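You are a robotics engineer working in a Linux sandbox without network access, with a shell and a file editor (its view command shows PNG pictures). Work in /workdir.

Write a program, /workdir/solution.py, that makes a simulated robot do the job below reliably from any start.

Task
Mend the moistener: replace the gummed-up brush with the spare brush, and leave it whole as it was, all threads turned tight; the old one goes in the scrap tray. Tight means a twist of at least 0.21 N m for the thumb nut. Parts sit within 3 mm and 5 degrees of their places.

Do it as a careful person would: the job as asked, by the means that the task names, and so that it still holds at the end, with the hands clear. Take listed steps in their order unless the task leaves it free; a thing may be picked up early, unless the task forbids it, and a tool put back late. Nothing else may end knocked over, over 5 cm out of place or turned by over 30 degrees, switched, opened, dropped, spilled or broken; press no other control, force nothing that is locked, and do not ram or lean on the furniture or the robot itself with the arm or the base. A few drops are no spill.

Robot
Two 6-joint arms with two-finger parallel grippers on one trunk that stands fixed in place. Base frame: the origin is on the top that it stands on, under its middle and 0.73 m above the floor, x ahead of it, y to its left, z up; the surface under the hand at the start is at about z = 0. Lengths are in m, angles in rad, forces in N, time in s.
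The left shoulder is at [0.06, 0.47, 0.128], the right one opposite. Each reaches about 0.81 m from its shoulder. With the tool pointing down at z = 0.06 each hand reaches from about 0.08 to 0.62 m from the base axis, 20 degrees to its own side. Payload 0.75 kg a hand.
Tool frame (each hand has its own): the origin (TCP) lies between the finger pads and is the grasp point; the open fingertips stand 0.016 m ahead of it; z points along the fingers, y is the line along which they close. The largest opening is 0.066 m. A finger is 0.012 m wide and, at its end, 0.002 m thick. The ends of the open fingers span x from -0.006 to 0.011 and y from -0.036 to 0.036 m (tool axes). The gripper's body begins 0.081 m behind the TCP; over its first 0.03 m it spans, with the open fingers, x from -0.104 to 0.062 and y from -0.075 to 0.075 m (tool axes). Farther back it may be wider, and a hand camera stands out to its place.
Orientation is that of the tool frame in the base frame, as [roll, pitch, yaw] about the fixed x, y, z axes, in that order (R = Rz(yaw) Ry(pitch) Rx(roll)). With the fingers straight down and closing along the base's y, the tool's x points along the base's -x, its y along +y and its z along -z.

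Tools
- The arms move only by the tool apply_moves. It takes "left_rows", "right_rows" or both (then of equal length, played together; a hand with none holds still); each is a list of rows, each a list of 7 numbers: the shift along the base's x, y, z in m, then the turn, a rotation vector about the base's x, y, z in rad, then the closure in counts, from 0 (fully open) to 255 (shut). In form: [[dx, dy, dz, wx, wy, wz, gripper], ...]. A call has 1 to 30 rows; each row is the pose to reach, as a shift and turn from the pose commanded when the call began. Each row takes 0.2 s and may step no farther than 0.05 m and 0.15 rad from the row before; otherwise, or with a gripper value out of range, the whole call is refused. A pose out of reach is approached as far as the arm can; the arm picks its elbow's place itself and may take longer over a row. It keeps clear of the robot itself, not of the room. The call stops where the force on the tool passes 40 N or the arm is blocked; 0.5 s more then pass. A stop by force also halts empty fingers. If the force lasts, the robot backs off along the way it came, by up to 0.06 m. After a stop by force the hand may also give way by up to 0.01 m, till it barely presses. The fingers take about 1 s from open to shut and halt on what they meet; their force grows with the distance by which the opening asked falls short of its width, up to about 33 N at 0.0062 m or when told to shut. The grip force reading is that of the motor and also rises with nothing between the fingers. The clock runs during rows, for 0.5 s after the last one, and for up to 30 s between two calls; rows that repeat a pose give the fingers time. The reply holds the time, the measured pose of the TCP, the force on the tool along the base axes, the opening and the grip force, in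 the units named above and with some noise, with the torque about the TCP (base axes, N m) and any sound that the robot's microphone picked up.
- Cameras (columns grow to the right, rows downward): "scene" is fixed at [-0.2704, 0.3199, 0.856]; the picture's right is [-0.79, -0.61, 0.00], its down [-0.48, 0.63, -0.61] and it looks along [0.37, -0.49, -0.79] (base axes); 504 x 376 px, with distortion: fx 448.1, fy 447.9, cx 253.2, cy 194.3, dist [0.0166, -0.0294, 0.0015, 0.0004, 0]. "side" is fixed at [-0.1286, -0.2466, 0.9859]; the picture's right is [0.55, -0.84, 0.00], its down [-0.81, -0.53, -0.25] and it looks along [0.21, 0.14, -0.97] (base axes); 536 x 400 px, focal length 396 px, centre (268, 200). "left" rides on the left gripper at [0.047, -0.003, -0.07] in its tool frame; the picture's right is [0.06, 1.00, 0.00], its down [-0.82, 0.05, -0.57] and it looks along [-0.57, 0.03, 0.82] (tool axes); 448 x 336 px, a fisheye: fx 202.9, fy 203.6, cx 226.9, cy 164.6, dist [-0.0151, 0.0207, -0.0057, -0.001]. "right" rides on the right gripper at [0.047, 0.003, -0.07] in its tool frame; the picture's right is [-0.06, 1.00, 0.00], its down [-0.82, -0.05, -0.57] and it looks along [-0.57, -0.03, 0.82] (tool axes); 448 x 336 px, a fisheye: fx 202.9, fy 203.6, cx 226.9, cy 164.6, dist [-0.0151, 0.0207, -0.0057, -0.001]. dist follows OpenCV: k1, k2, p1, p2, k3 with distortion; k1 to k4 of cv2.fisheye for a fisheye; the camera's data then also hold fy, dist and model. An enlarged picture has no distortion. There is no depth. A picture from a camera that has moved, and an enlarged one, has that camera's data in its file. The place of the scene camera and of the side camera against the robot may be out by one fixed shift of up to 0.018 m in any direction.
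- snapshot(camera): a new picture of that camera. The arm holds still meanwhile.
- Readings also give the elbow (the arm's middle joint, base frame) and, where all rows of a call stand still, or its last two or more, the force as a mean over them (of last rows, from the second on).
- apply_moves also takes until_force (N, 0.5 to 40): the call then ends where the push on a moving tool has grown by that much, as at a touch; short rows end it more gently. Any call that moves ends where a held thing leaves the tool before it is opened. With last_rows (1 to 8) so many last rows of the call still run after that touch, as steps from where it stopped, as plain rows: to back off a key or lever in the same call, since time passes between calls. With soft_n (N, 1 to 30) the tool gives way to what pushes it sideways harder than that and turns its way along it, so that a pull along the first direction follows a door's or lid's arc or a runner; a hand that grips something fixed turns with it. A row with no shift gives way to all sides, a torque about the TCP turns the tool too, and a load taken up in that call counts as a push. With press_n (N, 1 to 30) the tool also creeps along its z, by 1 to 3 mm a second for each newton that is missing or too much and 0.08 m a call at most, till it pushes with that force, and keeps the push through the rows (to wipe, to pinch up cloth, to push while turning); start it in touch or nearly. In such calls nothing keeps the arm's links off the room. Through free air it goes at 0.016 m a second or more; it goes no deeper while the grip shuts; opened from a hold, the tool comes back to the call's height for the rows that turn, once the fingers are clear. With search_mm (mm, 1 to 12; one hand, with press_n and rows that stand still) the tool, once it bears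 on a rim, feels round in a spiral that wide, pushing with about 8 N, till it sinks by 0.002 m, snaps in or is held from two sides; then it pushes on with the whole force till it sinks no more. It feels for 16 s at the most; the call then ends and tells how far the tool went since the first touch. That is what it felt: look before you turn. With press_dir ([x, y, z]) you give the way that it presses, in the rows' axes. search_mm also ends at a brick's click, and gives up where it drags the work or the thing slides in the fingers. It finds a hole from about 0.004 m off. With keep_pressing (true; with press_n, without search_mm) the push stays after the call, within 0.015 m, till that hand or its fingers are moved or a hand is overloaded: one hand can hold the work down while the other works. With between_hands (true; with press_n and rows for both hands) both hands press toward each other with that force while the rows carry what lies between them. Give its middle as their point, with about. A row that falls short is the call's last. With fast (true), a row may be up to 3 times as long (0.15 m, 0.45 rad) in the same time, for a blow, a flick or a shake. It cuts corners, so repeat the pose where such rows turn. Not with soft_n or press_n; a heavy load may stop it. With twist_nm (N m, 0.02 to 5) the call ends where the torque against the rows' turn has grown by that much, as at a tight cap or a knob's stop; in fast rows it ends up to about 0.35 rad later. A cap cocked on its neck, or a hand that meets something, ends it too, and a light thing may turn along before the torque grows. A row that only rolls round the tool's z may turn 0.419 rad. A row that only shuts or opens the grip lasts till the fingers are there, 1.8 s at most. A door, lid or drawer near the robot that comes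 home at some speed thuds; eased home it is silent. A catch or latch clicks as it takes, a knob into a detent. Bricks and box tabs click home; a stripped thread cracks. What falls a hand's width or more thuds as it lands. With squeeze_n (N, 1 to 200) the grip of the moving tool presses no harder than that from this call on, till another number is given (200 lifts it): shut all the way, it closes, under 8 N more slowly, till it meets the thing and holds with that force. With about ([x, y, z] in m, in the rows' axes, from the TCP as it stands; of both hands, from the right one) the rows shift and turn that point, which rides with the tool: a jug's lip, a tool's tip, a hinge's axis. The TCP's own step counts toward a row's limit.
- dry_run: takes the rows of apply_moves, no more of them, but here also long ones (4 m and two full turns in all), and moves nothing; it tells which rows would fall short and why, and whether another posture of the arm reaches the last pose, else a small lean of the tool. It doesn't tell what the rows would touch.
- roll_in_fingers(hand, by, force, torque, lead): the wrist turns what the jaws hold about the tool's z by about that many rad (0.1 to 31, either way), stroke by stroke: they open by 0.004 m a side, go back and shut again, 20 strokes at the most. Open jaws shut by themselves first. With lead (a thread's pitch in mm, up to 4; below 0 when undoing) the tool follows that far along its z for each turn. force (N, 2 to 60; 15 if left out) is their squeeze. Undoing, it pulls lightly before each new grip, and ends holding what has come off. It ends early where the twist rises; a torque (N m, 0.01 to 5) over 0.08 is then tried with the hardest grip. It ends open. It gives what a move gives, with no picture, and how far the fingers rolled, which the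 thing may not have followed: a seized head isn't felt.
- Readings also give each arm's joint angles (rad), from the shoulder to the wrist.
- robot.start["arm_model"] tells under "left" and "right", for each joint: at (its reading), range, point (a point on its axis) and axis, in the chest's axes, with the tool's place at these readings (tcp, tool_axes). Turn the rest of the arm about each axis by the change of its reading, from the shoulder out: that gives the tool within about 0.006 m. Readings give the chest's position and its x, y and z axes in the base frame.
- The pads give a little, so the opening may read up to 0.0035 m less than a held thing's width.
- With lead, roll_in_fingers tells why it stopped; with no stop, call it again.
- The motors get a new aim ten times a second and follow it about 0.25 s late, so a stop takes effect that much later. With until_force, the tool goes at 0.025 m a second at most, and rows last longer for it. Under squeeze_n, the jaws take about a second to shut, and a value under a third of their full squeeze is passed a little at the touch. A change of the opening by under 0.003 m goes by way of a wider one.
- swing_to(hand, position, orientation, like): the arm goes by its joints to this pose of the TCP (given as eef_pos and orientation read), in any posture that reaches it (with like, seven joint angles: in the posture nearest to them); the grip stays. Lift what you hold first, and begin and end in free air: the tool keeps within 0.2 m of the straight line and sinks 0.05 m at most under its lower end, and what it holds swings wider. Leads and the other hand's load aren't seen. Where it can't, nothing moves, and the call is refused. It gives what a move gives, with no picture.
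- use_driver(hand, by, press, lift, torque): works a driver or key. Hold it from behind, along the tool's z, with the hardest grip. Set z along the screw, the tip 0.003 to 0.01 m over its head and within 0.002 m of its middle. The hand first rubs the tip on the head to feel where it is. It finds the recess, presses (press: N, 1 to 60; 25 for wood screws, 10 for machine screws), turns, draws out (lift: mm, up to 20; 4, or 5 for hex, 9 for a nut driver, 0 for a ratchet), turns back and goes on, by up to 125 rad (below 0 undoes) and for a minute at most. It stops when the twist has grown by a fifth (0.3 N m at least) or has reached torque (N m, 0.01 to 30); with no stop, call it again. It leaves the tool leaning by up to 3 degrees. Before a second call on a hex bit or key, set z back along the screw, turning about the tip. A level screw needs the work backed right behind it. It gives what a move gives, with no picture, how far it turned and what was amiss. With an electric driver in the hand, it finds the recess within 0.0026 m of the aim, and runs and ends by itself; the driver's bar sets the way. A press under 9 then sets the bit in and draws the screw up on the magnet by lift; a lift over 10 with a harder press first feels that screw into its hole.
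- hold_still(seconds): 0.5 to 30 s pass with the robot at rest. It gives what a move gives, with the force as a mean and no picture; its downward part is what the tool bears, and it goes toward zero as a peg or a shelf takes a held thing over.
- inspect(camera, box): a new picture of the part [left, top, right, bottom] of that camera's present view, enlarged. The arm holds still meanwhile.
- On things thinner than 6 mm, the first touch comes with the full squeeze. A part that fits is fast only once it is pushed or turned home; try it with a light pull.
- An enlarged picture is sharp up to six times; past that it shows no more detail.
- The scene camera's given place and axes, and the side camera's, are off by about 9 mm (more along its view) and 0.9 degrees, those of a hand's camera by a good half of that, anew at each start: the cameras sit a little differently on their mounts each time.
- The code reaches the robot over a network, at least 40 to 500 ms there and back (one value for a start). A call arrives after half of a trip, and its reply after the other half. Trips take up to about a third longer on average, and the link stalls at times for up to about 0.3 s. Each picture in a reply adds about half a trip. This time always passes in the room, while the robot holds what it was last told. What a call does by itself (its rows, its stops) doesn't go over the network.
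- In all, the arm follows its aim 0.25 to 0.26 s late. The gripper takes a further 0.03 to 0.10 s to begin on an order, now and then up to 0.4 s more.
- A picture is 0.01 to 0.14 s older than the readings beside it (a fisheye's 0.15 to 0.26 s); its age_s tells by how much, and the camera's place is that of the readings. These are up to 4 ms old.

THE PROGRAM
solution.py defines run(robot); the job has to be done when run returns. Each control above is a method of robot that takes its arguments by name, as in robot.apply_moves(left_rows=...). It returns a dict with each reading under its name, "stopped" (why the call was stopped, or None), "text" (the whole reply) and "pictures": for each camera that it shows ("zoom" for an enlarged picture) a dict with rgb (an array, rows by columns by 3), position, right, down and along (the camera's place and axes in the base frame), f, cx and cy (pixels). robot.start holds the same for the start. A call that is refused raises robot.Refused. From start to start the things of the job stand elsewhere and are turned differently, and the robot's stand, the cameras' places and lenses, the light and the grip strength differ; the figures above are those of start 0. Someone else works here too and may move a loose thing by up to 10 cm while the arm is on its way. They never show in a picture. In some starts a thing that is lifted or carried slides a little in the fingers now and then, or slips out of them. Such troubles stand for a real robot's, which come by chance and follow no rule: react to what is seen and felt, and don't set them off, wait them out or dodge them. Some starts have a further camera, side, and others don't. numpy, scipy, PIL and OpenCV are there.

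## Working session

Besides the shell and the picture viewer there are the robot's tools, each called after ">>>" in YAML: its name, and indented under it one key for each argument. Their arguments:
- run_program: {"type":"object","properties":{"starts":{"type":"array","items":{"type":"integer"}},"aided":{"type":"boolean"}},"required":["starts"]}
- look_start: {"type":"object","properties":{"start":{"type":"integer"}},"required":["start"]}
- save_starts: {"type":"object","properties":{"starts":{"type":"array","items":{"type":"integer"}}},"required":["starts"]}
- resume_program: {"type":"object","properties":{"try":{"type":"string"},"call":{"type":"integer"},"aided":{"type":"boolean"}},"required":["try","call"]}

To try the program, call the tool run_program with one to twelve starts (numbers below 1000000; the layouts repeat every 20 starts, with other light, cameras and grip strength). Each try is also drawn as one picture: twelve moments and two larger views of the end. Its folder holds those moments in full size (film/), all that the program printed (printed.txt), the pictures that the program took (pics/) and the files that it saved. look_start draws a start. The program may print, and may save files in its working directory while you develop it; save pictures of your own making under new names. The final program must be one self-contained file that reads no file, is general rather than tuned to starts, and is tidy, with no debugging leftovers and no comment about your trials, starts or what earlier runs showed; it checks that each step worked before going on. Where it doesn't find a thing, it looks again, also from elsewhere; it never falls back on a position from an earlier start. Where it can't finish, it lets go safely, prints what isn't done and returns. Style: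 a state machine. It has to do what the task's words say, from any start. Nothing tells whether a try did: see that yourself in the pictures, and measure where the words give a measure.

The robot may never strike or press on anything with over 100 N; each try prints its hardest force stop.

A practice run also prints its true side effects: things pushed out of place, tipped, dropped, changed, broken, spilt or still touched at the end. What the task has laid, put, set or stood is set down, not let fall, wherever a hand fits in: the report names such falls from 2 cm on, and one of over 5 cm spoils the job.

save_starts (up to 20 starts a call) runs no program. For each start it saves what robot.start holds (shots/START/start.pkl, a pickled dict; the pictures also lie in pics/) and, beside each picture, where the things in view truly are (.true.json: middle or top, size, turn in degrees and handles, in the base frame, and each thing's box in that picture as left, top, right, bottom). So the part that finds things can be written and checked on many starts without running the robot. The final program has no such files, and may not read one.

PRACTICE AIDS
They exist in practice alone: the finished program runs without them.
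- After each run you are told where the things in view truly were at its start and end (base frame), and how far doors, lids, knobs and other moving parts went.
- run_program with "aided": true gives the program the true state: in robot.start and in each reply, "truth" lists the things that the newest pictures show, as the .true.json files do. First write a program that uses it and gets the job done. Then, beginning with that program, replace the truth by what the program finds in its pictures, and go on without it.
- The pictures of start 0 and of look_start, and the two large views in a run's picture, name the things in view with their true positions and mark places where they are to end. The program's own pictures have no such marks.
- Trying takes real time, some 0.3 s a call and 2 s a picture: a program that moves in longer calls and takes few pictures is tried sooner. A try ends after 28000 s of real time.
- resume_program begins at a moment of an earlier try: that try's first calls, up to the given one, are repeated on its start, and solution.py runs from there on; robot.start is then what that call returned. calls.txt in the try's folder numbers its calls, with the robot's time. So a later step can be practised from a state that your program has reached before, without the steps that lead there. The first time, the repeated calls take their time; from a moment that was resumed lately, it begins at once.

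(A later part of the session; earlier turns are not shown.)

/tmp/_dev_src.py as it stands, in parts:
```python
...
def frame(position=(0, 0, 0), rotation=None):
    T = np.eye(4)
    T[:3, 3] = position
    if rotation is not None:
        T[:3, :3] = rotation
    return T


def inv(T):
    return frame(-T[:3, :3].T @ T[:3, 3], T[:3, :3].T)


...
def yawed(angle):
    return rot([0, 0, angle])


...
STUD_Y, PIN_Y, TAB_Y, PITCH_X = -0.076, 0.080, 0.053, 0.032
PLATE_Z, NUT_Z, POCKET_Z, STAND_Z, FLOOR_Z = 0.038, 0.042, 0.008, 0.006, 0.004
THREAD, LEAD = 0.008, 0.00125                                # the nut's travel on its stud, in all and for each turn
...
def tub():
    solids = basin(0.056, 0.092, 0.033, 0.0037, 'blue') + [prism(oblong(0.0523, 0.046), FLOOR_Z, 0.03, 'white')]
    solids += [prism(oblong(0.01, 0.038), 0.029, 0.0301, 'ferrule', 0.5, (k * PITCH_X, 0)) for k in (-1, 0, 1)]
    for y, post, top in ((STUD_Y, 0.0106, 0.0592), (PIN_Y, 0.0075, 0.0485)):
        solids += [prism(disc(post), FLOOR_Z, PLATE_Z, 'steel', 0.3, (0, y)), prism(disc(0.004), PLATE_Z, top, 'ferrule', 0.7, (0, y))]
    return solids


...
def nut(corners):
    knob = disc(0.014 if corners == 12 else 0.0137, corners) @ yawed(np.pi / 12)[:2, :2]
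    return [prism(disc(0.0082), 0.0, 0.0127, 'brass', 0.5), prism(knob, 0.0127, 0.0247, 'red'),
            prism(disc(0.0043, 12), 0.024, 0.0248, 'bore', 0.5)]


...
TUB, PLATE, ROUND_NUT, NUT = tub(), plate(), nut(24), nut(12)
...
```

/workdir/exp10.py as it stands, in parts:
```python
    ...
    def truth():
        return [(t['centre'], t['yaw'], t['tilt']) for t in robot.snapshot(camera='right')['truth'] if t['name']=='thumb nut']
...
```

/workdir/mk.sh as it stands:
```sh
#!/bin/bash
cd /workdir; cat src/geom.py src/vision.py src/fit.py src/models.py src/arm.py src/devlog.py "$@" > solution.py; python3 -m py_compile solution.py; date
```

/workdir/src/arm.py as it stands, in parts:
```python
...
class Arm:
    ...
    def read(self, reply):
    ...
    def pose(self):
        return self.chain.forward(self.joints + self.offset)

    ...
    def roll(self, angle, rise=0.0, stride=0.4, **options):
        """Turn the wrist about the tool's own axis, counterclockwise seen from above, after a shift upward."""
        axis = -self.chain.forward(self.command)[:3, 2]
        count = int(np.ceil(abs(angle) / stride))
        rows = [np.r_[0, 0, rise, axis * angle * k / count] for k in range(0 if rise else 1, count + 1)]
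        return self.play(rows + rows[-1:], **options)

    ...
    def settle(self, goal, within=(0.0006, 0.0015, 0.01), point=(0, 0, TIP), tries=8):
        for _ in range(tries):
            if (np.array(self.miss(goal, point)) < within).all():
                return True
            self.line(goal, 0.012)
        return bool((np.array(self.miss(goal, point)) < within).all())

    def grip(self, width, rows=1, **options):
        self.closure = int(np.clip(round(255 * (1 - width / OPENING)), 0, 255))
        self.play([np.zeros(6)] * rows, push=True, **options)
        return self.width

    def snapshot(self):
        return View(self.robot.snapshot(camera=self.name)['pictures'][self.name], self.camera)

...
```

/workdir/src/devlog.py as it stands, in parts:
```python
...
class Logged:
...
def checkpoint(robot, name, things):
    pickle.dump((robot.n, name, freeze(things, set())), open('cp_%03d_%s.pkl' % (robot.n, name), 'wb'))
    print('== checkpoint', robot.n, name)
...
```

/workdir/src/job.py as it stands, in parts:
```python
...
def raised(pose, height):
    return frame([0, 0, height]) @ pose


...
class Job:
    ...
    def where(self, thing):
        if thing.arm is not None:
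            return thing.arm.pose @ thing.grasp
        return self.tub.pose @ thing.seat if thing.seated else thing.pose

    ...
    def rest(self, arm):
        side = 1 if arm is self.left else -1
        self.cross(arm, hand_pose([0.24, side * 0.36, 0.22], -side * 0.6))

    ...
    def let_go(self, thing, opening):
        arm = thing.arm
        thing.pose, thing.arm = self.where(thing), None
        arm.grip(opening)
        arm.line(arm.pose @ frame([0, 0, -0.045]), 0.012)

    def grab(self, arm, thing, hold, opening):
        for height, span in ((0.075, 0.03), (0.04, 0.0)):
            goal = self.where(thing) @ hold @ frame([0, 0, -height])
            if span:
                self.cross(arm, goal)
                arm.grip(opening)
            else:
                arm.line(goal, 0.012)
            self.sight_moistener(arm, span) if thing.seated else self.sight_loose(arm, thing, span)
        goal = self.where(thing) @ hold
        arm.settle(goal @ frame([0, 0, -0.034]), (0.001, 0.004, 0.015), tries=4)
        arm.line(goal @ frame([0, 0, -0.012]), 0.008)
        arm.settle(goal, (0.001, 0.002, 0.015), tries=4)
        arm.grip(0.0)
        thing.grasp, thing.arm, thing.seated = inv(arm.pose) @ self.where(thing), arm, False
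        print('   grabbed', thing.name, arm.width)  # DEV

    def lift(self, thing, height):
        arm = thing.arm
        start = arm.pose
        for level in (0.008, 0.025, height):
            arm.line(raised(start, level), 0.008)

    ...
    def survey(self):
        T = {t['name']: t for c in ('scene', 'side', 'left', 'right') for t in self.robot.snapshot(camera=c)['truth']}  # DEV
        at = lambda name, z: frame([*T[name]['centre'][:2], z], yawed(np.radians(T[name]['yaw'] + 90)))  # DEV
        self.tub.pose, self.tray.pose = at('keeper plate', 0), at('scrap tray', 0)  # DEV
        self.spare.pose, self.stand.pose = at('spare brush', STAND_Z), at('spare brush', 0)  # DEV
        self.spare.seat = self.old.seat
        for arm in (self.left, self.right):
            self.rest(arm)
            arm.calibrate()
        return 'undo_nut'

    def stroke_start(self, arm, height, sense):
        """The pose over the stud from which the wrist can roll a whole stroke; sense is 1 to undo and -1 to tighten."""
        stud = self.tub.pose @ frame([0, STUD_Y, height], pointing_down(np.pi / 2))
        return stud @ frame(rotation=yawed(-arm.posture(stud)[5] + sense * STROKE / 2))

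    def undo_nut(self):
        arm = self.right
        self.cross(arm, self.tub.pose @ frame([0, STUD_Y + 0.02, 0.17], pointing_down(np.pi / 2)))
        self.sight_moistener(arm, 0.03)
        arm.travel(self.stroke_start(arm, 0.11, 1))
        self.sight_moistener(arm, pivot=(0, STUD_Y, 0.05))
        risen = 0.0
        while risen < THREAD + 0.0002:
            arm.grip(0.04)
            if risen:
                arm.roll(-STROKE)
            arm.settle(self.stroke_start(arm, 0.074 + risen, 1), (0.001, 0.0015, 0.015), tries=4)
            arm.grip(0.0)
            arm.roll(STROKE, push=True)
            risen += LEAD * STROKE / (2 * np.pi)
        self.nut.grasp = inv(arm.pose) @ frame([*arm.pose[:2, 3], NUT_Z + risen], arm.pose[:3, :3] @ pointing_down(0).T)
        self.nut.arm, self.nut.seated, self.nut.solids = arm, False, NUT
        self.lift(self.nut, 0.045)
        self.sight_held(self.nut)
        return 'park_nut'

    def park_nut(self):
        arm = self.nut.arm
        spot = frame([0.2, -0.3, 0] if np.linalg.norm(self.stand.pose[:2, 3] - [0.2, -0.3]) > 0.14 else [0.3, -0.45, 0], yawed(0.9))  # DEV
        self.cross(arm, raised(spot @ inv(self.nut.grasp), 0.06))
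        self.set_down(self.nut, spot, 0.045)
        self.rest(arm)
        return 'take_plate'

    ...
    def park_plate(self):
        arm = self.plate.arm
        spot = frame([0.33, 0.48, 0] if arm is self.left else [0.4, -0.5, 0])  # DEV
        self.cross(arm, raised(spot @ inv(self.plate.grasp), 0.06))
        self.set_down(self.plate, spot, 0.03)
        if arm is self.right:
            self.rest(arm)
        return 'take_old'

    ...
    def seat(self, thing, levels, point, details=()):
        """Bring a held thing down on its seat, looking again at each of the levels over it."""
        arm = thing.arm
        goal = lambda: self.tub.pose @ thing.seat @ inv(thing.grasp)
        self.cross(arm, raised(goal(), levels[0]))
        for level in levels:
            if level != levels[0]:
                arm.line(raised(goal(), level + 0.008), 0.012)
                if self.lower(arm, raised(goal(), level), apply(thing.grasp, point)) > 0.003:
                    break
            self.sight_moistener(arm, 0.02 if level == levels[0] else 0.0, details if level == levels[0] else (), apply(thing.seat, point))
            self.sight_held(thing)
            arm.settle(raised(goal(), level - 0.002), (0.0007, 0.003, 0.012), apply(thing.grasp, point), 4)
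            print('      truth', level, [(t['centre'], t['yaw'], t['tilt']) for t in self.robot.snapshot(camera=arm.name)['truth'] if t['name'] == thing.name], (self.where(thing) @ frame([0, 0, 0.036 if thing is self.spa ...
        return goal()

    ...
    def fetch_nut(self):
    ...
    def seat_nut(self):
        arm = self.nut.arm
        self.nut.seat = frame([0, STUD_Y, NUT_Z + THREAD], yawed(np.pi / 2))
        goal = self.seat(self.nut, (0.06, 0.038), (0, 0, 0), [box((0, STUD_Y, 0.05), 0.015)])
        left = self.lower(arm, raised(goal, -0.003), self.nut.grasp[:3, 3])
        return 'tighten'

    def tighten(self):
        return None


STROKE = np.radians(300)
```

```bash
cd /workdir && cp src/job.py src/job_draft.py && python3 - <<'EOF'
import re
s=open('src/job_draft.py').read()
s=s.replace("""        spot = frame([0.2, -0.3, 0] if np.linalg.norm(self.stand.pose[:2, 3] - [0.2, -0.3]) > 0.14 else [0.3, -0.45, 0], yawed(0.9))  # DEV
""","""        cands = [np.array([x, y]) for x in np.arange(0.12, 0.28, 0.02) for y in np.arange(-0.4, -0.1, 0.02)]
        M = self.tub.pose[:2, 3]
        cands = [c for c in cands if np.linalg.norm(c - self.stand.pose[:2, 3]) > 0.13 and c[1] < M[1] - 0.15 and np.linalg.norm(c) > 0.2 and np.linalg.norm(c - [0.06, -0.47]) > 0.2]
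        c = min(cands, key=lambda c: np.linalg.norm(c - M)) if cands else np.array([0.3, -0.45])
        spot = frame([*c, 0], yawed(0.9))
""")
s=s.replace("""        spot = frame([0.33, 0.48, 0] if arm is self.left else [0.4, -0.5, 0])  # DEV
""","""        spot = frame([0.33, 0.48, 0] if arm is self.left else [0.42, -0.5, 0])  # DEV
""")
s=s.replace("""        arm.grip(0.0)
        thing.grasp, thing.arm, thing.seated = inv(arm.pose) @ self.where(thing), arm, False
        print('   grabbed', thing.name, arm.width)  # DEV
""","""        arm.grip(0.0)
        thing.grasp, thing.arm, thing.seated = inv(arm.pose) @ self.where(thing), arm, False
        arm.least_width = 0.005
        print('   grabbed', thing.name, arm.width)  # DEV
""")
s=s.replace("""        thing.pose, thing.arm = self.where(thing), None
        arm.grip(opening)""","""        thing.pose, thing.arm = self.where(thing), None
        arm.least_width = 0.0
        arm.grip(opening)""")
s=s.replace("""        self.lift(self.nut, 0.045)
""","""        arm.least_width = 0.005
        self.lift(self.nut, 0.045)
""")
s=s.replace("""        for height, span in ((0.075, 0.03), (0.04, 0.0)):
""","""        for height, span in ((0.075, 0.03), (0.04, 0.0)):
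            self.moved_check(thing)
""")
s=s.replace("""    def lift(self, thing, height):""","""    def truth(self, thing):
        name = {'spare brush': 'spare brush'}.get(thing.name, thing.name)
        for c in ('scene', 'right', 'left'):
            for t in self.robot.snapshot(camera=c)['truth']:
                if t['name'] == name:
                    return t

    def moved_check(self, thing):
        if thing.seated:
            return
        t = self.truth(thing)
        if t and np.linalg.norm(np.array(t['centre'][:2]) - thing.pose[:2, 3]) > 0.02:
            print('   MOVED', t, thing.pose[:3, 3])
            thing.pose = frame([*t['centre'][:2], thing.pose[2, 3]], yawed(np.radians(t['yaw'] + 90)))
            if thing is self.spare:
                self.stand.pose = raised(thing.pose, -STAND_Z)

    def lift(self, thing, height):""")
s=s.replace("""        self.nut.seat = frame([0, STUD_Y, NUT_Z + THREAD], yawed(np.pi / 2))
""","""        self.nut.seat = frame([0, STUD_Y, NUT_Z + THREAD], (self.stroke_start(arm, 0.08, -1) @ self.nut.grasp)[:3, :3])
        self.nut.seat[:3, :3] = yawed(np.arctan2(self.nut.seat[1, 0], self.nut.seat[0, 0]))
""")
s=s.replace("""    def tighten(self):
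        return None
""","""    def tighten(self):
        arm = self.right
        arm.least_width = 0.0
        self.nut.arm, self.nut.seated, self.nut.solids = None, True, ROUND_NUT
        sunk = 0.0
        for k in range(10):
            arm.grip(0.04)
            if k:
                arm.roll(STROKE)
            arm.settle(self.stroke_start(arm, 0.082 - sunk, -1), (0.001, 0.0015, 0.015), tries=4)
            arm.grip(0.0, squeeze_n=10)
            before = arm.joints[5]
            r = arm.roll(-STROKE, rise=-0.002, push=True, twist_nm=0.12)
            print('   stroke', k, round(arm.joints[5] - before, 2), r['stopped'], r['right_moment'], arm.width)
            sunk += LEAD * STROKE / (2 * np.pi)
            if r['stopped']:
                break
        print(self.truth(self.nut))
        arm.grip(0.04)
        arm.roll(arm.joints[5] + 0.5)
        arm.grip(0.0, squeeze_n=200)
        r = arm.roll(-0.7, stride=0.03, push=True, twist_nm=0.32)
        print('   final', r['stopped'], r['right_moment'], arm.width, self.truth(self.nut))
        arm.grip(0.045)
        self.rest(arm)
        return None
""")
s=s.replace("""            print('      truth', level,""","""            0 and print('      truth', level,""")
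open('src/job_draft.py','w').write(s)
EOF
cat > devrun_draft.py <<'EOF'

def run(robot):
    robot = Logged(robot)
    job, state = Job(robot), 'survey'
    T0 = time.time()
    while state:
        checkpoint(robot, state, job)
        try:
            state = getattr(job, state)()
        except Dropped:
            thing = [t for t in job.things if t.arm is not None][0]
            arm = thing.arm
            print('   DROPPED', thing.name, 'in', state, 'call', robot.n, 'from', job.where(thing)[:3, 3], arm.reply['stopped'], arm.reply['text'][-200:])
            thing.arm = None
            robot.hold_still(seconds=1.5)
            t = job.truth(thing)
            print('   now', t)
            if t is None or t['tilt'] > 6:
                return
            z0 = {'thumb nut': 0.0125, 'keeper plate': 0.018}.get(thing.name, 0.036)
            thing.pose = frame([*t['centre'][:2], t['centre'][2] - z0], yawed(np.radians(t['yaw'] + 90)))
            thing.seated = bool(np.linalg.norm((job.tub.pose @ thing.seat)[:3, 3] - thing.pose[:3, 3]) < 0.004) and thing is not job.nut
            state = {'park_plate': 'take_plate', 'scrap_old': 'take_old', 'seat_spare': 'take_spare', 'seat_plate': 'fetch_plate', 'seat_nut': 'fetch_nut', 'undo_nut': 'refetch', 'park_nut': 'refetch'}.get(state, state)
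            if state == 'refetch':
                if t['centre'][2] > 0.03:
                    job.fetch_nut()
                    state = 'park_nut'
                else:
                    job.rest(arm)
                    state = 'take_plate'
        print('   real', round(time.time() - T0), 'TRUTH', [(t['name'][:6], t['centre'], t['yaw'], t['tilt']) for t in robot.snapshot(camera='scene')['truth'] if t['name'][:4] in ('thum', 'keep', 'gumm', 'spar', 'scra')])
EOF
sed -i "s/for c in ('scene', 'side', 'left', 'right') for t in self.robot.snapshot(camera=c)\['truth'\]}/for c in self.robot.start['pictures'] for t in self.robot.snapshot(camera=c)['truth']}/" src/job_draft.py
python3 - <<'EOF'
import json,glob
for s in range(20):
    names=set()
    for f in glob.glob(f'/workdir/shots/{s}/pics/*.true.json'):
        d=json.load(open(f)); d=d if isinstance(d,list) else d.get('things',d)
        names|={t['name'] for t in d}
    print(s, [n for n in ('spare brush','keeper plate','scrap tray') if n not in names], len(glob.glob(f'/workdir/shots/{s}/pics/*.png')))
EOF
./mk.sh src/job_draft.py devrun_draft.py
```

```text
0 [] 4
1 [] 4
2 [] 4
3 [] 4
4 [] 4
5 [] 4
6 [] 4
7 [] 4
8 [] 4
9 [] 4
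10 ['scrap tray'] 4
11 [] 4
12 [] 4
13 [] 4
14 [] 4
15 [] 4
16 [] 4
17 [] 4
18 [] 4
19 [] 4
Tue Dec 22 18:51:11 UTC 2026
```

>>> run_program:
  starts: [0,1,3,5,6,7]
  aided: true

```text
start 0: the program ran to its end; ended at 521 s after 394 calls; force stops 14, the hardest at 60 N; side effects: none; picture: runs/015_start0/film.png
truly, at the start (base frame, m): clean brush middle [0.158, -0.05, 0.044], turned -90.0 degrees; spare brush middle [0.062, -0.277, 0.042], turned -77.0 degrees; clean brush middle [0.222, -0.05, 0.044], turned -90.0 degrees; keeper plate middle [0.19, -0.05, 0.056], turned -90.0 degrees; thumb nut middle [0.19, -0.126, 0.055], turned -90.0 degrees; gummed-up brush middle [0.19, -0.05, 0.044], turned -90.0 degrees; wet scrap top [0.18, 0.19, 0.004], turned -90.0 degrees; leaflet middle [0.461, -0.028, 0.133], turned -70.0 degrees; scrap tray middle [0.18, 0.19, 0.02], turned -90.0 degrees; brush stand middle [0.062, -0.277, 0.01], turned -77.0 degrees; torch middle [0.55, -0.6, 0.022], turned -78.0 degrees
truly, at the end (base frame, m): clean brush middle [0.158, -0.051, 0.044], turned -90.0 degrees; spare brush middle [0.19, -0.048, 0.054], turned -90.0 degrees; clean brush middle [0.222, -0.051, 0.044], turned -90.0 degrees; keeper plate middle [0.188, -0.061, 0.088], turned -90.0 degrees; thumb nut middle [0.166, -0.213, 0.013], turned -178.0 degrees; gummed-up brush middle [0.179, 0.19, 0.04], turned -90.0 degrees; wet scrap top [0.18, 0.19, 0.004], turned -90.0 degrees; brush stand middle [0.062, -0.277, 0.01], turned -77.0 degrees; scrap tray middle [0.18, 0.19, 0.02], turned -90.0 degrees; leaflet middle [0.461, -0.028, 0.133], turned -70.0 degrees
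]
   saw thumb nut 0.37 [ 0.7  0.6 -2.3 12.6  6.9 -5.6]
   grabbed thumb nut 0.0268
   saw thumb nut 0.70 [  0.5   0.9   0.2 -36.5 -12.  112.5]
   real 360 TRUTH [('spare ', [0.19, -0.055, 0.055], -90.0, 24), ('keeper', [0.191, -0.056, 0.09], -90.0, 11), ('thumb ', [0.179, -0.222, 0.072], -23.0, 0), ('gummed', [0.179, 0.19, 0.04], -90.0, 0), ('scrap ', [0.18, 0.19, 0.02], -90.0, 0)]
== checkpoint 275 seat_nut
   saw moistener 0.31 [-17.5  12.1  -7.7 167.4 -23.6   2.4]
   saw thumb nut 0.76 [  0.2   0.2   0.4   5.4 -19.5  18.6]
      lower 4.3 [-0.4  0.4] [-0.3  1.6  4.7] 
      lower -0.8 [ 1.2 -0.6] [-1.3 -1.9  1.3] 
   saw moistener 0.20 [ 1.4  0.8  0.1 -0.3 -9.6 15.3]
   saw thumb nut 0.73 [-0.  -0.  -0.  -5.3 -2.3  3.8]
      lower 32.8 [-0.8 -0.5] [-0.6  2.3  4. ] 
      lower 28.9 [-0.3  0.3] [1.2 1.  4.8] 
      lower 24.5 [0.3 0.6] [0.9 0.4 4.4] 
      lower 20.8 [-0.2 -0.4] [1.3 1.2 4.7] 
      lower 16.7 [-0.7  0.3] [-0.8  1.   5.6] 
      lower 13.9 [ 0.6 -0.1] [-0.1  0.4  5.1] 
      lower 10.2 [ 0.8 -0.2] [0.6 1.1 6.2] 
      lower 4.8 [ 0.  -0.4] [1.  1.7 6.3] 
      lower 0.9 [-0.4 -0.2] [ 0.8 -1.1  5.3] 
      lower -0.4 [-0.4 -0.4] [-1.2 -2.   5.1] 
   real 396 TRUTH [('spare ', [0.19, -0.048, 0.054], -90.0, 20), ('keeper', [0.188, -0.061, 0.088], -90.0, 22), ('thumb ', [0.171, -0.137, 0.056], 149.0, 10), ('gummed', [0.179, 0.19, 0.04], -90.0, 0), ('scrap ', [0.18, 0.19, 0.02], -90.0, 0)]
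== checkpoint 309 tighten
   stroke 0 5.23 None [-0.15, 0.0, 0.05] 0.0002
   stroke 1 5.22 None [-0.16, 0.03, 0.09] 0.0002
   stroke 2 5.28 None [0.22, -0.14, 0.04] 0.0
   stroke 3 5.24 None [-0.09, 0.07, 0.03] 0.0
   stroke 4 5.28 None [-0.25, 0.0, 0.07] 0.0002
   stroke 5 0.02 None [-0.28, 0.05, 0.05] 0.0
   stroke 6 5.21 None [-0.22, 0.03, 0.07] 0.0
   stroke 7 5.24 None [0.21, -0.18, 0.05] 0.0
   stroke 8 5.25 None [0.01, 0.06, 0.02] 0.0001
   stroke 9 5.23 None [0.08, -0.08, 0.07] 0.0004
{'name': 'thumb nut', 'centre': [0.166, -0.213, 0.013], 'size': [0.028, 0.028, 0.025], 'yaw': -178.0, 'tilt': 180, 'foot_top_z': [0.0, 0.025]}
   final None [-0.21, 0.15, 0.01] 0.0002 {'name': 'thumb nut', 'centre': [0.166, -0.213, 0.013], 'size': [0.028, 0.028, 0.025], 'yaw': -178.0, 'tilt': 180, 'foot_top_z': [0.0, 0.025]}
   real 520 TRUTH [('spare ', [0.19, -0.048, 0.054], -90.0, 20), ('keeper', [0.188, -0.061, 0.088], -90.0, 22), ('thumb ', [0.166, -0.213, 0.013], -178.0, 180), ('gummed', [0.179, 0.19, 0.04], -90.0, 0), ('scrap ', [0.18, 0.19, 0.02], -90.0, 0)]

start 1: the program ran to its end; ended at 162 s after 110 calls; force stops 0; side effects: none; picture: runs/015_start1/film.png
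truly, at the start (base frame, m): clean brush middle [0.258, -0.05, 0.044], turned -90.0 degrees; spare brush middle [0.299, -0.267, 0.042], turned -61.0 degrees; clean brush middle [0.322, -0.05, 0.044], turned -90.0 degrees; keeper plate middle [0.29, -0.05, 0.056], turned -90.0 degrees; thumb nut middle [0.29, -0.126, 0.055], turned -90.0 degrees; gummed-up brush middle [0.29, -0.05, 0.044], turned -90.0 degrees; wet scrap top [0.28, 0.19, 0.004], turned -90.0 degrees; scrap tray middle [0.28, 0.19, 0.02], turned -90.0 degrees; brush stand middle [0.299, -0.267, 0.01], turned -61.0 degrees; leaflet middle [0.619, -0.145, 0.133], turned -77.0 degrees
truly, at the end (base frame, m): clean brush middle [0.258, -0.05, 0.044], turned -90.0 degrees; spare brush middle [0.299, -0.267, 0.042], turned -61.0 degrees; clean brush middle [0.322, -0.05, 0.044], turned -90.0 degrees; keeper plate middle [0.296, 0.044, 0.062], turned -91.0 degrees; thumb nut middle [0.16, -0.224, 0.013], turned -11.0 degrees; gummed-up brush middle [0.29, -0.05, 0.044], turned -90.0 degrees; wet scrap top [0.28, 0.191, 0.004], turned -90.0 degrees; scrap tray middle [0.28, 0.191, 0.02], turned -90.0 degrees; brush stand middle [0.299, -0.267, 0.01], turned -61.0 degrees; leaflet middle [0.619, -0.145, 0.133], turned -77.0 degrees
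== checkpoint 0 survey
   real 16 TRUTH [('spare ', [0.299, -0.267, 0.042], -61.0, 0), ('keeper', [0.29, -0.05, 0.056], -90.0, 0), ('thumb ', [0.29, -0.126, 0.055], -90.0, 0), ('gummed', [0.29, -0.05, 0.044], -90.0, 0), ('scrap ', [0.28, 0.19, 0.02], -90.0, 0)]
== checkpoint 12 undo_nut
   saw moistener 0.64 [  5.7   2.2  -4.  -22.1 -54.9   6.1]
   saw moistener 0.67 [-0.3 -0.1 -1.2 23.8 21.   4.9]
   saw thumb nut 0.30 [-1.2  0.  -2.3  3.3 11.2  1.3]
   real 115 TRUTH [('spare ', [0.299, -0.267, 0.042], -61.0, 0), ('keeper', [0.29, -0.05, 0.056], -90.0, 0), ('thumb ', [0.289, -0.128, 0.107], 143.0, 2), ('gummed', [0.29, -0.05, 0.044], -90.0, 0), ('scrap ', [0.28, 0.19, 0.02], -90.0, 0)]
== checkpoint 74 park_nut
   real 135 TRUTH [('spare ', [0.299, -0.267, 0.042], -61.0, 0), ('keeper', [0.29, -0.05, 0.056], -90.0, 0), ('thumb ', [0.16, -0.224, 0.013], -11.0, 0), ('gummed', [0.29, -0.05, 0.044], -90.0, 0), ('scrap ', [0.28, 0.19, 0.02], -90.0, 0)]
== checkpoint 86 take_plate
   chose left 0.02 [-1.  0.  0.]
   saw moistener 0.84 [ -5.5   2.7  -1.   -0.9  21.4 -54. ]
   saw moistener 0.78 [ 0.5 -0.4  0.1 -0.8 -0.1  0.3]
   grabbed keeper plate 0.0115
   saw keeper plate 0.78 [ 0.8 -0.7  0.3 -7.2 13.9  1.1]
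   real 162 TRUTH [('spare ', [0.299, -0.267, 0.042], -61.0, 0), ('keeper', [0.29, -0.052, 0.118], -90.0, 0), ('thumb ', [0.16, -0.224, 0.013], -11.0, 0), ('gummed', [0.29, -0.05, 0.044], -90.0, 0), ('scrap ', [0.28, 0.19, 0.02], -90.0, 0)]
== checkpoint 106 park_plate
   DROPPED keeper plate in park_plate call 108 from [0.2975 0.0484 0.1345] stopped in row 7 (left hand): the held thing left the tool; the commanded pose is now the measured one  [-0.0002, 0.0001, 0.1281]
chest axes: [[1.0, 0.0001, 0.0], [-0.0001, 1.0, 0.0], [0.0, 0.0, 1.0]]
stopped in row 7 (left hand): the held thing left the tool; the commanded pose is now the measured one
   now {'name': 'keeper plate', 'centre': [0.296, 0.044, 0.062], 'size': [0.184, 0.1, 0.036], 'yaw': -91.0, 'tilt': 31, 'foot_top_z': [0.0, 0.125]}

start 3: the program ran to its end; ended at 523 s after 382 calls; force stops 1, the hardest at 43 N; side effects: none; picture: runs/015_start3/film.png
truly, at the start (base frame, m): clean brush middle [0.208, 0.0, 0.044], turned -90.0 degrees; spare brush middle [0.296, -0.219, 0.042], turned -89.0 degrees; clean brush middle [0.272, 0.0, 0.044], turned -90.0 degrees; keeper plate middle [0.24, 0.0, 0.056], turned -90.0 degrees; thumb nut middle [0.24, -0.076, 0.055], turned -90.0 degrees; gummed-up brush middle [0.24, 0.0, 0.044], turned -90.0 degrees; wet scrap top [0.23, 0.24, 0.004], turned -90.0 degrees; leaflet middle [0.485, -0.096, 0.133], turned -79.0 degrees; brush stand middle [0.296, -0.219, 0.01], turned -89.0 degrees; scrap tray middle [0.23, 0.24, 0.02], turned -90.0 degrees
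truly, at the end (base frame, m): clean brush middle [0.208, 0.0, 0.044], turned -90.0 degrees; spare brush middle [0.24, 0.0, 0.044], turned -90.0 degrees; clean brush middle [0.272, 0.0, 0.044], turned -90.0 degrees; keeper plate middle [0.257, -0.111, 0.048], turned 33.0 degrees; thumb nut middle [0.268, -0.129, 0.014], turned -155.0 degrees; gummed-up brush middle [0.231, 0.241, 0.04], turned -89.0 degrees; wet scrap top [0.23, 0.24, 0.004], turned -90.0 degrees; brush stand middle [0.307, -0.225, 0.01], turned -99.0 degrees; scrap tray middle [0.23, 0.24, 0.02], turned -90.0 degrees; leaflet middle [0.485, -0.096, 0.133], turned -79.0 degrees
humb nut 0.56 [-0.7 -0.8  0.3  1.2  4.2  5.9]
   saw thumb nut 0.40 [ 0.5  0.8 -0.2  4.5 -2.  11.6]
   grabbed thumb nut 0.027
   saw thumb nut 0.46 [  1.   -0.7   0.7  -5.  -11.9  39.4]
   real 392 TRUTH [('spare ', [0.24, -0.001, 0.044], -90.0, 0), ('keeper', [0.245, -0.014, 0.098], -86.0, 0), ('thumb ', [0.179, -0.163, 0.075], -16.0, 0), ('gummed', [0.231, 0.241, 0.04], -89.0, 0), ('scrap ', [0.23, 0.24, 0.02], -90.0, 0)]
== checkpoint 297 seat_nut
   saw moistener 0.24 [  1.3  -1.    2.8  34.5 -12.   -0.6]
   saw thumb nut 0.70 [-0.1 -0.3 -0.5 28.2  7.2 59.6]
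      lower 2.4 [-0.9  0.3] [-0.3  1.9  3.8] 
      lower 0.5 [ 0.5 -0.4] [0.5 2.  3.6] 
   saw moistener 0.26 [ 0.4  1.1 -0.6 -4.2 -1.4 -0.2]
   saw thumb nut 0.67 [  0.3   0.2   0.3 -18.7  -3.7  23.6]
      lower 34.0 [-0.1  1. ] [-1.1 -1.9  2.7] 
      lower 32.0 [-0.2  0.3] [0.6 2.2 5.2] 
      lower 26.9 [-0.4 -0.4] [0.2 1.9 5.7] 
      lower 23.8 [-0.3 -0.1] [1.1 1.5 5.5] 
      lower 19.8 [0. 0.] [0.  1.5 5.7] 
      lower 17.4 [-0.1 -0. ] [ 0.4 -0.9  9.1] 
      lower 17.2 [0.3 0.2] [-1.2 -1.7 19.5] 
      lower 17.1 [0.7 0.1] [-1.8 -6.7 18.7] 
      lower 17.1 [ 1.1 -0.1] [ -3.7 -10.2  22.6] 
   real 433 TRUTH [('spare ', [0.24, 0.0, 0.044], -90.0, 0), ('keeper', [0.246, -0.022, 0.102], -86.0, 22), ('thumb ', [0.242, -0.079, 0.08], 142.0, 2), ('gummed', [0.231, 0.241, 0.04], -89.0, 0), ('scrap ', [0.23, 0.24, 0.02], -90.0, 0)]
== checkpoint 328 tighten
   stroke 0 5.23 None [0.29, 0.03, 0.05] 0.0
   stroke 1 5.23 None [-0.03, -0.05, 0.05] 0.0001
   stroke 2 5.24 None [-0.06, 0.1, 0.02] 0.0
   stroke 3 5.25 None [0.18, -0.1, 0.01] 0.0003
   stroke 4 5.23 None [0.19, 0.0, 0.01] 0.0
   stroke 5 5.23 None [0.24, -0.12, 0.04] 0.0001
   stroke 6 5.23 None [-0.08, 0.01, 0.09] 0.0001
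   stroke 7 0.15 stopped in row 3 (right hand): the torque grew by the amount asked; the commanded pose is now the measured one [0.09, 0.12, -0.17] 0.0077
{'name': 'thumb nut', 'centre': [0.268, -0.129, 0.014], 'size': [0.028, 0.028, 0.025], 'yaw': -155.0, 'tilt': 85, 'foot_top_z': [-0.007, 0.034]}
   final None [0.02, -0.17, 0.3] 0.0072 {'name': 'thumb nut', 'centre': [0.268, -0.129, 0.014], 'size': [0.028, 0.028, 0.025], 'yaw': -155.0, 'tilt': 85, 'foot_top_z': [-0.007, 0.034]}
   real 531 TRUTH [('spare ', [0.24, 0.0, 0.044], -90.0, 0), ('keeper', [0.257, -0.111, 0.048], 33.0, 18), ('thumb ', [0.268, -0.129, 0.014], -155.0, 85), ('gummed', [0.231, 0.241, 0.04], -89.0, 0), ('scrap ', [0.23, 0.24, 0.02], -90.0, 0)]

start 5: the program ran to its end; ended at 443 s after 340 calls; force stops 0; side effects: none; picture: runs/015_start5/film.png
truly, at the start (base frame, m): clean brush middle [0.208, 0.05, 0.044], turned -90.0 degrees; spare brush middle [0.203, -0.16, 0.042], turned -51.0 degrees; clean brush middle [0.272, 0.05, 0.044], turned -90.0 degrees; keeper plate middle [0.24, 0.05, 0.056], turned -90.0 degrees; thumb nut middle [0.24, -0.026, 0.055], turned -90.0 degrees; gummed-up brush middle [0.24, 0.05, 0.044], turned -90.0 degrees; wet scrap top [0.23, 0.29, 0.004], turned -90.0 degrees; scrap tray middle [0.23, 0.29, 0.02], turned -90.0 degrees; brush stand middle [0.203, -0.16, 0.01], turned -51.0 degrees; leaflet middle [0.534, 0.045, 0.133], turned -94.0 degrees
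truly, at the end (base frame, m): clean brush middle [0.208, 0.05, 0.044], turned -90.0 degrees; spare brush middle [0.24, 0.05, 0.044], turned -90.0 degrees; clean brush middle [0.272, 0.05, 0.044], turned -90.0 degrees; keeper plate middle [0.24, 0.05, 0.056], turned -90.0 degrees; thumb nut middle [0.24, -0.026, 0.061], turned 98.0 degrees; gummed-up brush middle [0.226, 0.288, 0.04], turned -91.0 degrees; wet scrap top [0.23, 0.29, 0.004], turned -90.0 degrees; scrap tray middle [0.23, 0.29, 0.02], turned -90.0 degrees; brush stand middle [0.203, -0.16, 0.01], turned -51.0 degrees; leaflet middle [0.534, 0.045, 0.133], turned -94.0 degrees
91.0, 0), ('scrap ', [0.23, 0.29, 0.02], -90.0, 0)]
== checkpoint 259 fetch_nut
   saw thumb nut 0.34 [  5.9   5.6   0.2  48.8 -28.7  17.1]
   saw thumb nut 0.37 [-0.9 -0.9  1.8  1.6  0.2  2.4]
   grabbed thumb nut 0.0265
   saw thumb nut 0.67 [ -0.5   1.8   0.1 -34.   31.  -48.1]
   real 385 TRUTH [('spare ', [0.24, 0.05, 0.044], -90.0, 0), ('keeper', [0.24, 0.05, 0.056], -90.0, 0), ('thumb ', [0.267, -0.276, 0.075], -27.0, 0), ('gummed', [0.226, 0.288, 0.04], -91.0, 0), ('scrap ', [0.23, 0.29, 0.02], -90.0, 0)]
== checkpoint 281 seat_nut
   saw moistener 0.80 [ 2.9  2.1 -0.4  1.9 16.6  0. ]
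   saw thumb nut 0.77 [  0.1   0.    0.3  21.2  10.1 -30.8]
      lower 7.2 [-0.4  0.4] [0.5 2.7 3.6] 
      lower 2.0 [-0.3 -1. ] [0.4 3.5 3.4] 
      lower 1.1 [-0.4 -1.2] [1.3 2.9 3.1] 
      lower -0.1 [ 0.4 -0.3] [-3.4 -6.7  0.2] 
   saw moistener 0.73 [-0.1 -0.   0.3 -2.  -7.3  2.7]
   saw thumb nut 0.74 [ 0.  -0.   0.1 12.  -8.5 -3.9]
      lower 34.5 [0.3 0.3] [0.  1.8 4.2] 
      lower 28.5 [0.5 0.3] [3.8 7.7 1.5] 
      lower 25.7 [0.5 0.8] [0.9 3.6 3. ] 
      lower 21.5 [ 0.2 -0.5] [-1.6 -5.9  0.2] 
      lower 16.4 [ 0.3 -0.4] [1.7 3.9 3.1] 
      lower 13.6 [-0.5  0.1] [-1.4 -4.5  1.4] 
      lower 11.4 [-0.2 -0.1] [0.3 3.  4.1] 
      lower 7.8 [ 0.1 -0.2] [1.2 2.8 4.3] 
      lower 3.0 [ 0.  -0.8] [ 0.5 -0.3  7.5] 
      lower 3.1 [ 0.  -0.8] [-1.7 -3.9 10.6] 
      lower 3.0 [ 0.  -0.9] [-0.4 -0.5 17.5] 
      lower 3.0 [-0.1 -0.7] [-0.1 -2.6 19.5] 
   real 430 TRUTH [('spare ', [0.24, 0.05, 0.044], -90.0, 0), ('keeper', [0.24, 0.05, 0.056], -90.0, 0), ('thumb ', [0.24, -0.026, 0.062], 138.0, 0), ('gummed', [0.226, 0.288, 0.04], -91.0, 0), ('scrap ', [0.23, 0.29, 0.02], -90.0, 0)]
== checkpoint 319 tighten
   stroke 0 5.23 None [-0.14, 0.1, 0.02] 0.0267
   stroke 1 1.4 stopped in row 6 (right hand): the torque grew by the amount asked; the commanded pose is now the measured one [-0.23, 0.13, -0.09] 0.0229
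{'name': 'thumb nut', 'centre': [0.24, -0.026, 0.061], 'size': [0.028, 0.028, 0.025], 'yaw': 146.0, 'tilt': 0, 'foot_top_z': [0.049, 0.074]}
   final None [0.26, 0.07, 0.14] 0.0249 {'name': 'thumb nut', 'centre': [0.24, -0.026, 0.061], 'size': [0.028, 0.028, 0.025], 'yaw': 98.0, 'tilt': 0, 'foot_top_z': [0.048, 0.073]}
   real 464 TRUTH [('spare ', [0.24, 0.05, 0.044], -90.0, 0), ('keeper', [0.24, 0.05, 0.056], -90.0, 0), ('thumb ', [0.24, -0.026, 0.061], 98.0, 0), ('gummed', [0.226, 0.288, 0.04], -91.0, 0), ('scrap ', [0.23, 0.29, 0.02], -90.0, 0)]

start 6: the program ran to its end; ended at 465 s after 367 calls; force stops 0; side effects: none; picture: runs/015_start6/film.png
truly, at the start (base frame, m): clean brush middle [0.208, 0.0, 0.044], turned -90.0 degrees; spare brush middle [0.192, -0.208, 0.042], turned -106.0 degrees; clean brush middle [0.272, 0.0, 0.044], turned -90.0 degrees; keeper plate middle [0.24, 0.0, 0.056], turned -90.0 degrees; thumb nut middle [0.24, -0.076, 0.055], turned -90.0 degrees; gummed-up brush middle [0.24, 0.0, 0.044], turned -90.0 degrees; wet scrap top [0.23, 0.24, 0.004], turned -90.0 degrees; leaflet middle [0.435, -0.001, 0.133], turned -98.0 degrees; scrap tray middle [0.23, 0.24, 0.02], turned -90.0 degrees; brush stand middle [0.192, -0.208, 0.01], turned -106.0 degrees
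truly, at the end (base frame, m): clean brush middle [0.208, 0.0, 0.044], turned -90.0 degrees; spare brush middle [0.24, -0.001, 0.044], turned -90.0 degrees; clean brush middle [0.272, 0.0, 0.044], turned -90.0 degrees; keeper plate middle [0.24, -0.001, 0.056], turned -90.0 degrees; thumb nut middle [0.24, -0.076, 0.055], turned -61.0 degrees; gummed-up brush middle [0.228, 0.24, 0.04], turned -90.0 degrees; wet scrap top [0.23, 0.24, 0.004], turned -90.0 degrees; scrap tray middle [0.23, 0.24, 0.02], turned -90.0 degrees; brush stand middle [0.192, -0.208, 0.01], turned -106.0 degrees; leaflet middle [0.435, -0.001, 0.133], turned -98.0 degrees
253, -0.323, 0.074], -17.0, 1), ('gummed', [0.228, 0.24, 0.04], -90.0, 0), ('scrap ', [0.23, 0.24, 0.02], -90.0, 0)]
== checkpoint 270 seat_nut
   saw moistener 0.73 [-0.6 -1.  -0.4 -0.1 26.7  2.6]
   saw thumb nut 0.48 [-0.1 -0.1 -0.2  4.6  5.3 18.2]
      lower 3.9 [0.7 0.1] [1.2 2.6 4. ] 
      lower 0.0 [ 0.1 -0.3] [1.  2.2 4.8] 
   saw moistener 0.80 [-0.6 -0.4 -0.6 -0.2 -7.4  1.1]
   saw thumb nut 0.59 [-0.  -0.1 -0.  14.8  8.5 46.2]
      lower 34.0 [ 0.1 -0.3] [ 0.1 -1.8  2.1] 
      lower 29.6 [-0.7  0.6] [1.1 3.7 3.1] 
      lower 27.8 [-0.   0.8] [0.6 2.3 4.5] 
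      lower 22.8 [ 1.9 -1.1] [0.9 0.3 3.6] 
      lower 19.3 [-1.2  0. ] [1.  1.7 3.4] 
      lower 14.6 [-1.3  0.8] [0.1 2.5 4.3] 
      lower 12.1 [ 0.3 -0.1] [-2.7 -4.3  4. ] 
      lower 8.2 [0.1 0.5] [0.6 3.2 4.1] 
      lower 3.9 [-0.5  0.5] [0.2 4.  4.1] 
      lower 2.5 [-0.   0.6] [ 0.1  3.3 12.8] 
      lower 2.5 [-0.   0.6] [ 0.6  5.  17.3] 
      lower 2.4 [-0.   0.7] [-1.   4.6 18.6] 
      lower 2.4 [0.1 0.7] [-1.2  2.1 20.2] 
   real 395 TRUTH [('spare ', [0.24, -0.001, 0.044], -90.0, 0), ('keeper', [0.24, -0.001, 0.056], -90.0, 0), ('thumb ', [0.24, -0.076, 0.062], 139.0, 0), ('gummed', [0.228, 0.24, 0.04], -90.0, 0), ('scrap ', [0.23, 0.24, 0.02], -90.0, 0)]
== checkpoint 302 tighten
   stroke 0 5.23 None [0.16, -0.05, 0.01] 0.0271
   stroke 1 5.23 None [0.19, -0.06, 0.0] 0.0267
   stroke 2 5.23 None [0.17, -0.15, 0.1] 0.027
   stroke 3 5.23 None [0.18, -0.07, 0.07] 0.0271
   stroke 4 5.23 None [0.11, -0.04, 0.07] 0.0271
   stroke 5 5.23 None [0.02, 0.14, 0.02] 0.0273
   stroke 6 5.23 None [0.31, -0.18, 0.04] 0.027
   stroke 7 5.22 None [-0.11, 0.05, 0.24] 0.0269
   stroke 8 0.28 stopped in row 4 (right hand): the torque grew by the amount asked; the commanded pose is now the measured one [0.05, -0.07, -0.1] 0.0278
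{'name': 'thumb nut', 'centre': [0.24, -0.076, 0.055], 'size': [0.028, 0.028, 0.025], 'yaw': -56.0, 'tilt': 0, 'foot_top_z': [0.042, 0.067]}
   final stopped in row 5 (right hand): the torque grew by the amount asked; the commanded pose is now the measured one [0.23, -0.06, -0.08] 0.0262 {'name': 'thumb nut', 'centre': [0.24, -0.076, 0.055], 'size': [0.028, 0.028, 0.025], 'yaw': -61.0, 'tilt': 0, 'foot_top_z': [0.042, 0.067]}
   real 508 TRUTH [('spare ', [0.24, -0.001, 0.044], -90.0, 0), ('keeper', [0.24, -0.001, 0.056], -90.0, 0), ('thumb ', [0.24, -0.076, 0.055], -61.0, 0), ('gummed', [0.228, 0.24, 0.04], -90.0, 0), ('scrap ', [0.23, 0.24, 0.02], -90.0, 0)]

start 7: the program ran to its end; ended at 554 s after 400 calls; force stops 0; side effects: none; picture: runs/015_start7/film.png
truly, at the start (base frame, m): clean brush middle [0.258, 0.0, 0.044], turned -90.0 degrees; spare brush middle [0.17, -0.204, 0.042], turned -73.0 degrees; clean brush middle [0.322, 0.0, 0.044], turned -90.0 degrees; keeper plate middle [0.29, 0.0, 0.056], turned -90.0 degrees; thumb nut middle [0.29, -0.076, 0.055], turned -90.0 degrees; gummed-up brush middle [0.29, 0.0, 0.044], turned -90.0 degrees; wet scrap top [0.28, 0.24, 0.004], turned -90.0 degrees; scrap tray middle [0.28, 0.24, 0.02], turned -90.0 degrees; leaflet middle [0.529, 0.041, 0.133], turned -76.0 degrees; brush stand middle [0.17, -0.204, 0.01], turned -73.0 degrees
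truly, at the end (base frame, m): clean brush middle [0.258, -0.001, 0.044], turned -90.0 degrees; spare brush middle [0.29, -0.001, 0.044], turned -90.0 degrees; clean brush middle [0.322, 0.0, 0.044], turned -90.0 degrees; keeper plate middle [0.26, 0.087, 0.064], turned -90.0 degrees; thumb nut middle [0.29, -0.076, 0.055], turned 98.0 degrees; gummed-up brush middle [0.278, 0.24, 0.04], turned -91.0 degrees; wet scrap top [0.28, 0.24, 0.004], turned -90.0 degrees; scrap tray middle [0.28, 0.24, 0.02], turned -90.0 degrees; brush stand middle [0.17, -0.204, 0.01], turned -73.0 degrees
64], -90.0, 32), ('thumb ', [0.28, -0.28, 0.073], -13.0, 1), ('gummed', [0.278, 0.24, 0.04], -91.0, 0), ('scrap ', [0.28, 0.24, 0.02], -90.0, 0)]
== checkpoint 311 seat_nut
   saw moistener 0.57 [ -0.9  -1.6  -1.3 -19.2   9.5   2.3]
   saw thumb nut 0.68 [  0.3   0.2  -2.1  11.8  -5.2 -40.2]
      lower 4.4 [-0.7  0.2] [1.5 3.1 5. ] 
      lower -0.7 [ 0.7 -0.5] [ 5.9 11.5  1.3] 
   saw moistener 0.62 [-0.  -0.3  0.3  1.3 -3.1 -0.1]
   saw thumb nut 0.64 [ 0.   0.   0.   9.6 -2.5 -5.7]
      lower 37.0 [-0.5  0.3] [2.2 2.7 5.5] 
      lower 33.2 [-1.5  0.4] [0.3 1.1 4.2] 
      lower 30.6 [0.2 1.1] [0.8 3.3 3.5] 
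      lower 24.0 [ 1.7 -0.9] [-0.3  0.2  4.4] 
      lower 20.5 [ 0.5 -0.6] [1.3 1.8 5.5] 
      lower 17.5 [-0.3 -0. ] [2.8 1.9 6. ] 
      lower 13.1 [-0.5 -0.1] [1.7 1.6 5. ] 
      lower 8.8 [-0.1  0.6] [1.9 2.5 4.2] 
      lower 4.7 [-0.1  0.2] [0.8 2.1 4.6] 
      lower 2.8 [-0.3 -0.1] [ 4.9  6.9 15.7] 
      lower 2.8 [-0.2 -0. ] [-1.9 -4.4 13.5] 
      lower 2.8 [-0.2 -0. ] [-0.7 -1.8 19.6] 
      lower 2.8 [-0.2  0.1] [-0.9 -1.2 23.4] 
   real 466 TRUTH [('spare ', [0.29, -0.001, 0.044], -90.0, 0), ('keeper', [0.26, 0.087, 0.064], -90.0, 32), ('thumb ', [0.29, -0.076, 0.062], 159.0, 0), ('gummed', [0.278, 0.24, 0.04], -91.0, 0), ('scrap ', [0.28, 0.24, 0.02], -90.0, 0)]
== checkpoint 344 tighten
   stroke 0 5.22 None [0.24, -0.24, 0.05] 0.0269
   stroke 1 5.23 None [0.11, -0.15, 0.09] 0.0269
   stroke 2 5.23 None [-0.06, 0.0, 0.12] 0.0273
   stroke 3 5.24 None [0.31, -0.19, 0.07] 0.0271
   stroke 4 5.23 None [0.34, -0.06, 0.09] 0.0268
   stroke 5 5.23 None [0.33, -0.13, 0.05] 0.0272
   stroke 6 5.24 None [0.21, -0.02, 0.07] 0.0269
   stroke 7 4.07 stopped in row 14 (right hand): the torque grew by the amount asked; the commanded pose is now the measured one [-0.32, 0.11, -0.12] 0.0273
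{'name': 'thumb nut', 'centre': [0.29, -0.076, 0.055], 'size': [0.028, 0.028, 0.025], 'yaw': 108.0, 'tilt': 0, 'foot_top_z': [0.042, 0.067]}
   final stopped in row 10 (right hand): the torque grew by the amount asked; the commanded pose is now the measured one [-0.38, 0.0, -0.3] 0.0267 {'name': 'thumb nut', 'centre': [0.29, -0.076, 0.055], 'size': [0.028, 0.028, 0.025], 'yaw': 99.0, 'tilt': 0, 'foot_top_z': [0.042, 0.067]}
   real 569 TRUTH [('spare ', [0.29, -0.001, 0.044], -90.0, 0), ('keeper', [0.26, 0.087, 0.064], -90.0, 32), ('thumb ', [0.29, -0.076, 0.055], 98.0, 0), ('gummed', [0.278, 0.24, 0.04], -91.0, 0), ('scrap ', [0.28, 0.24, 0.02], -90.0, 0)]
```

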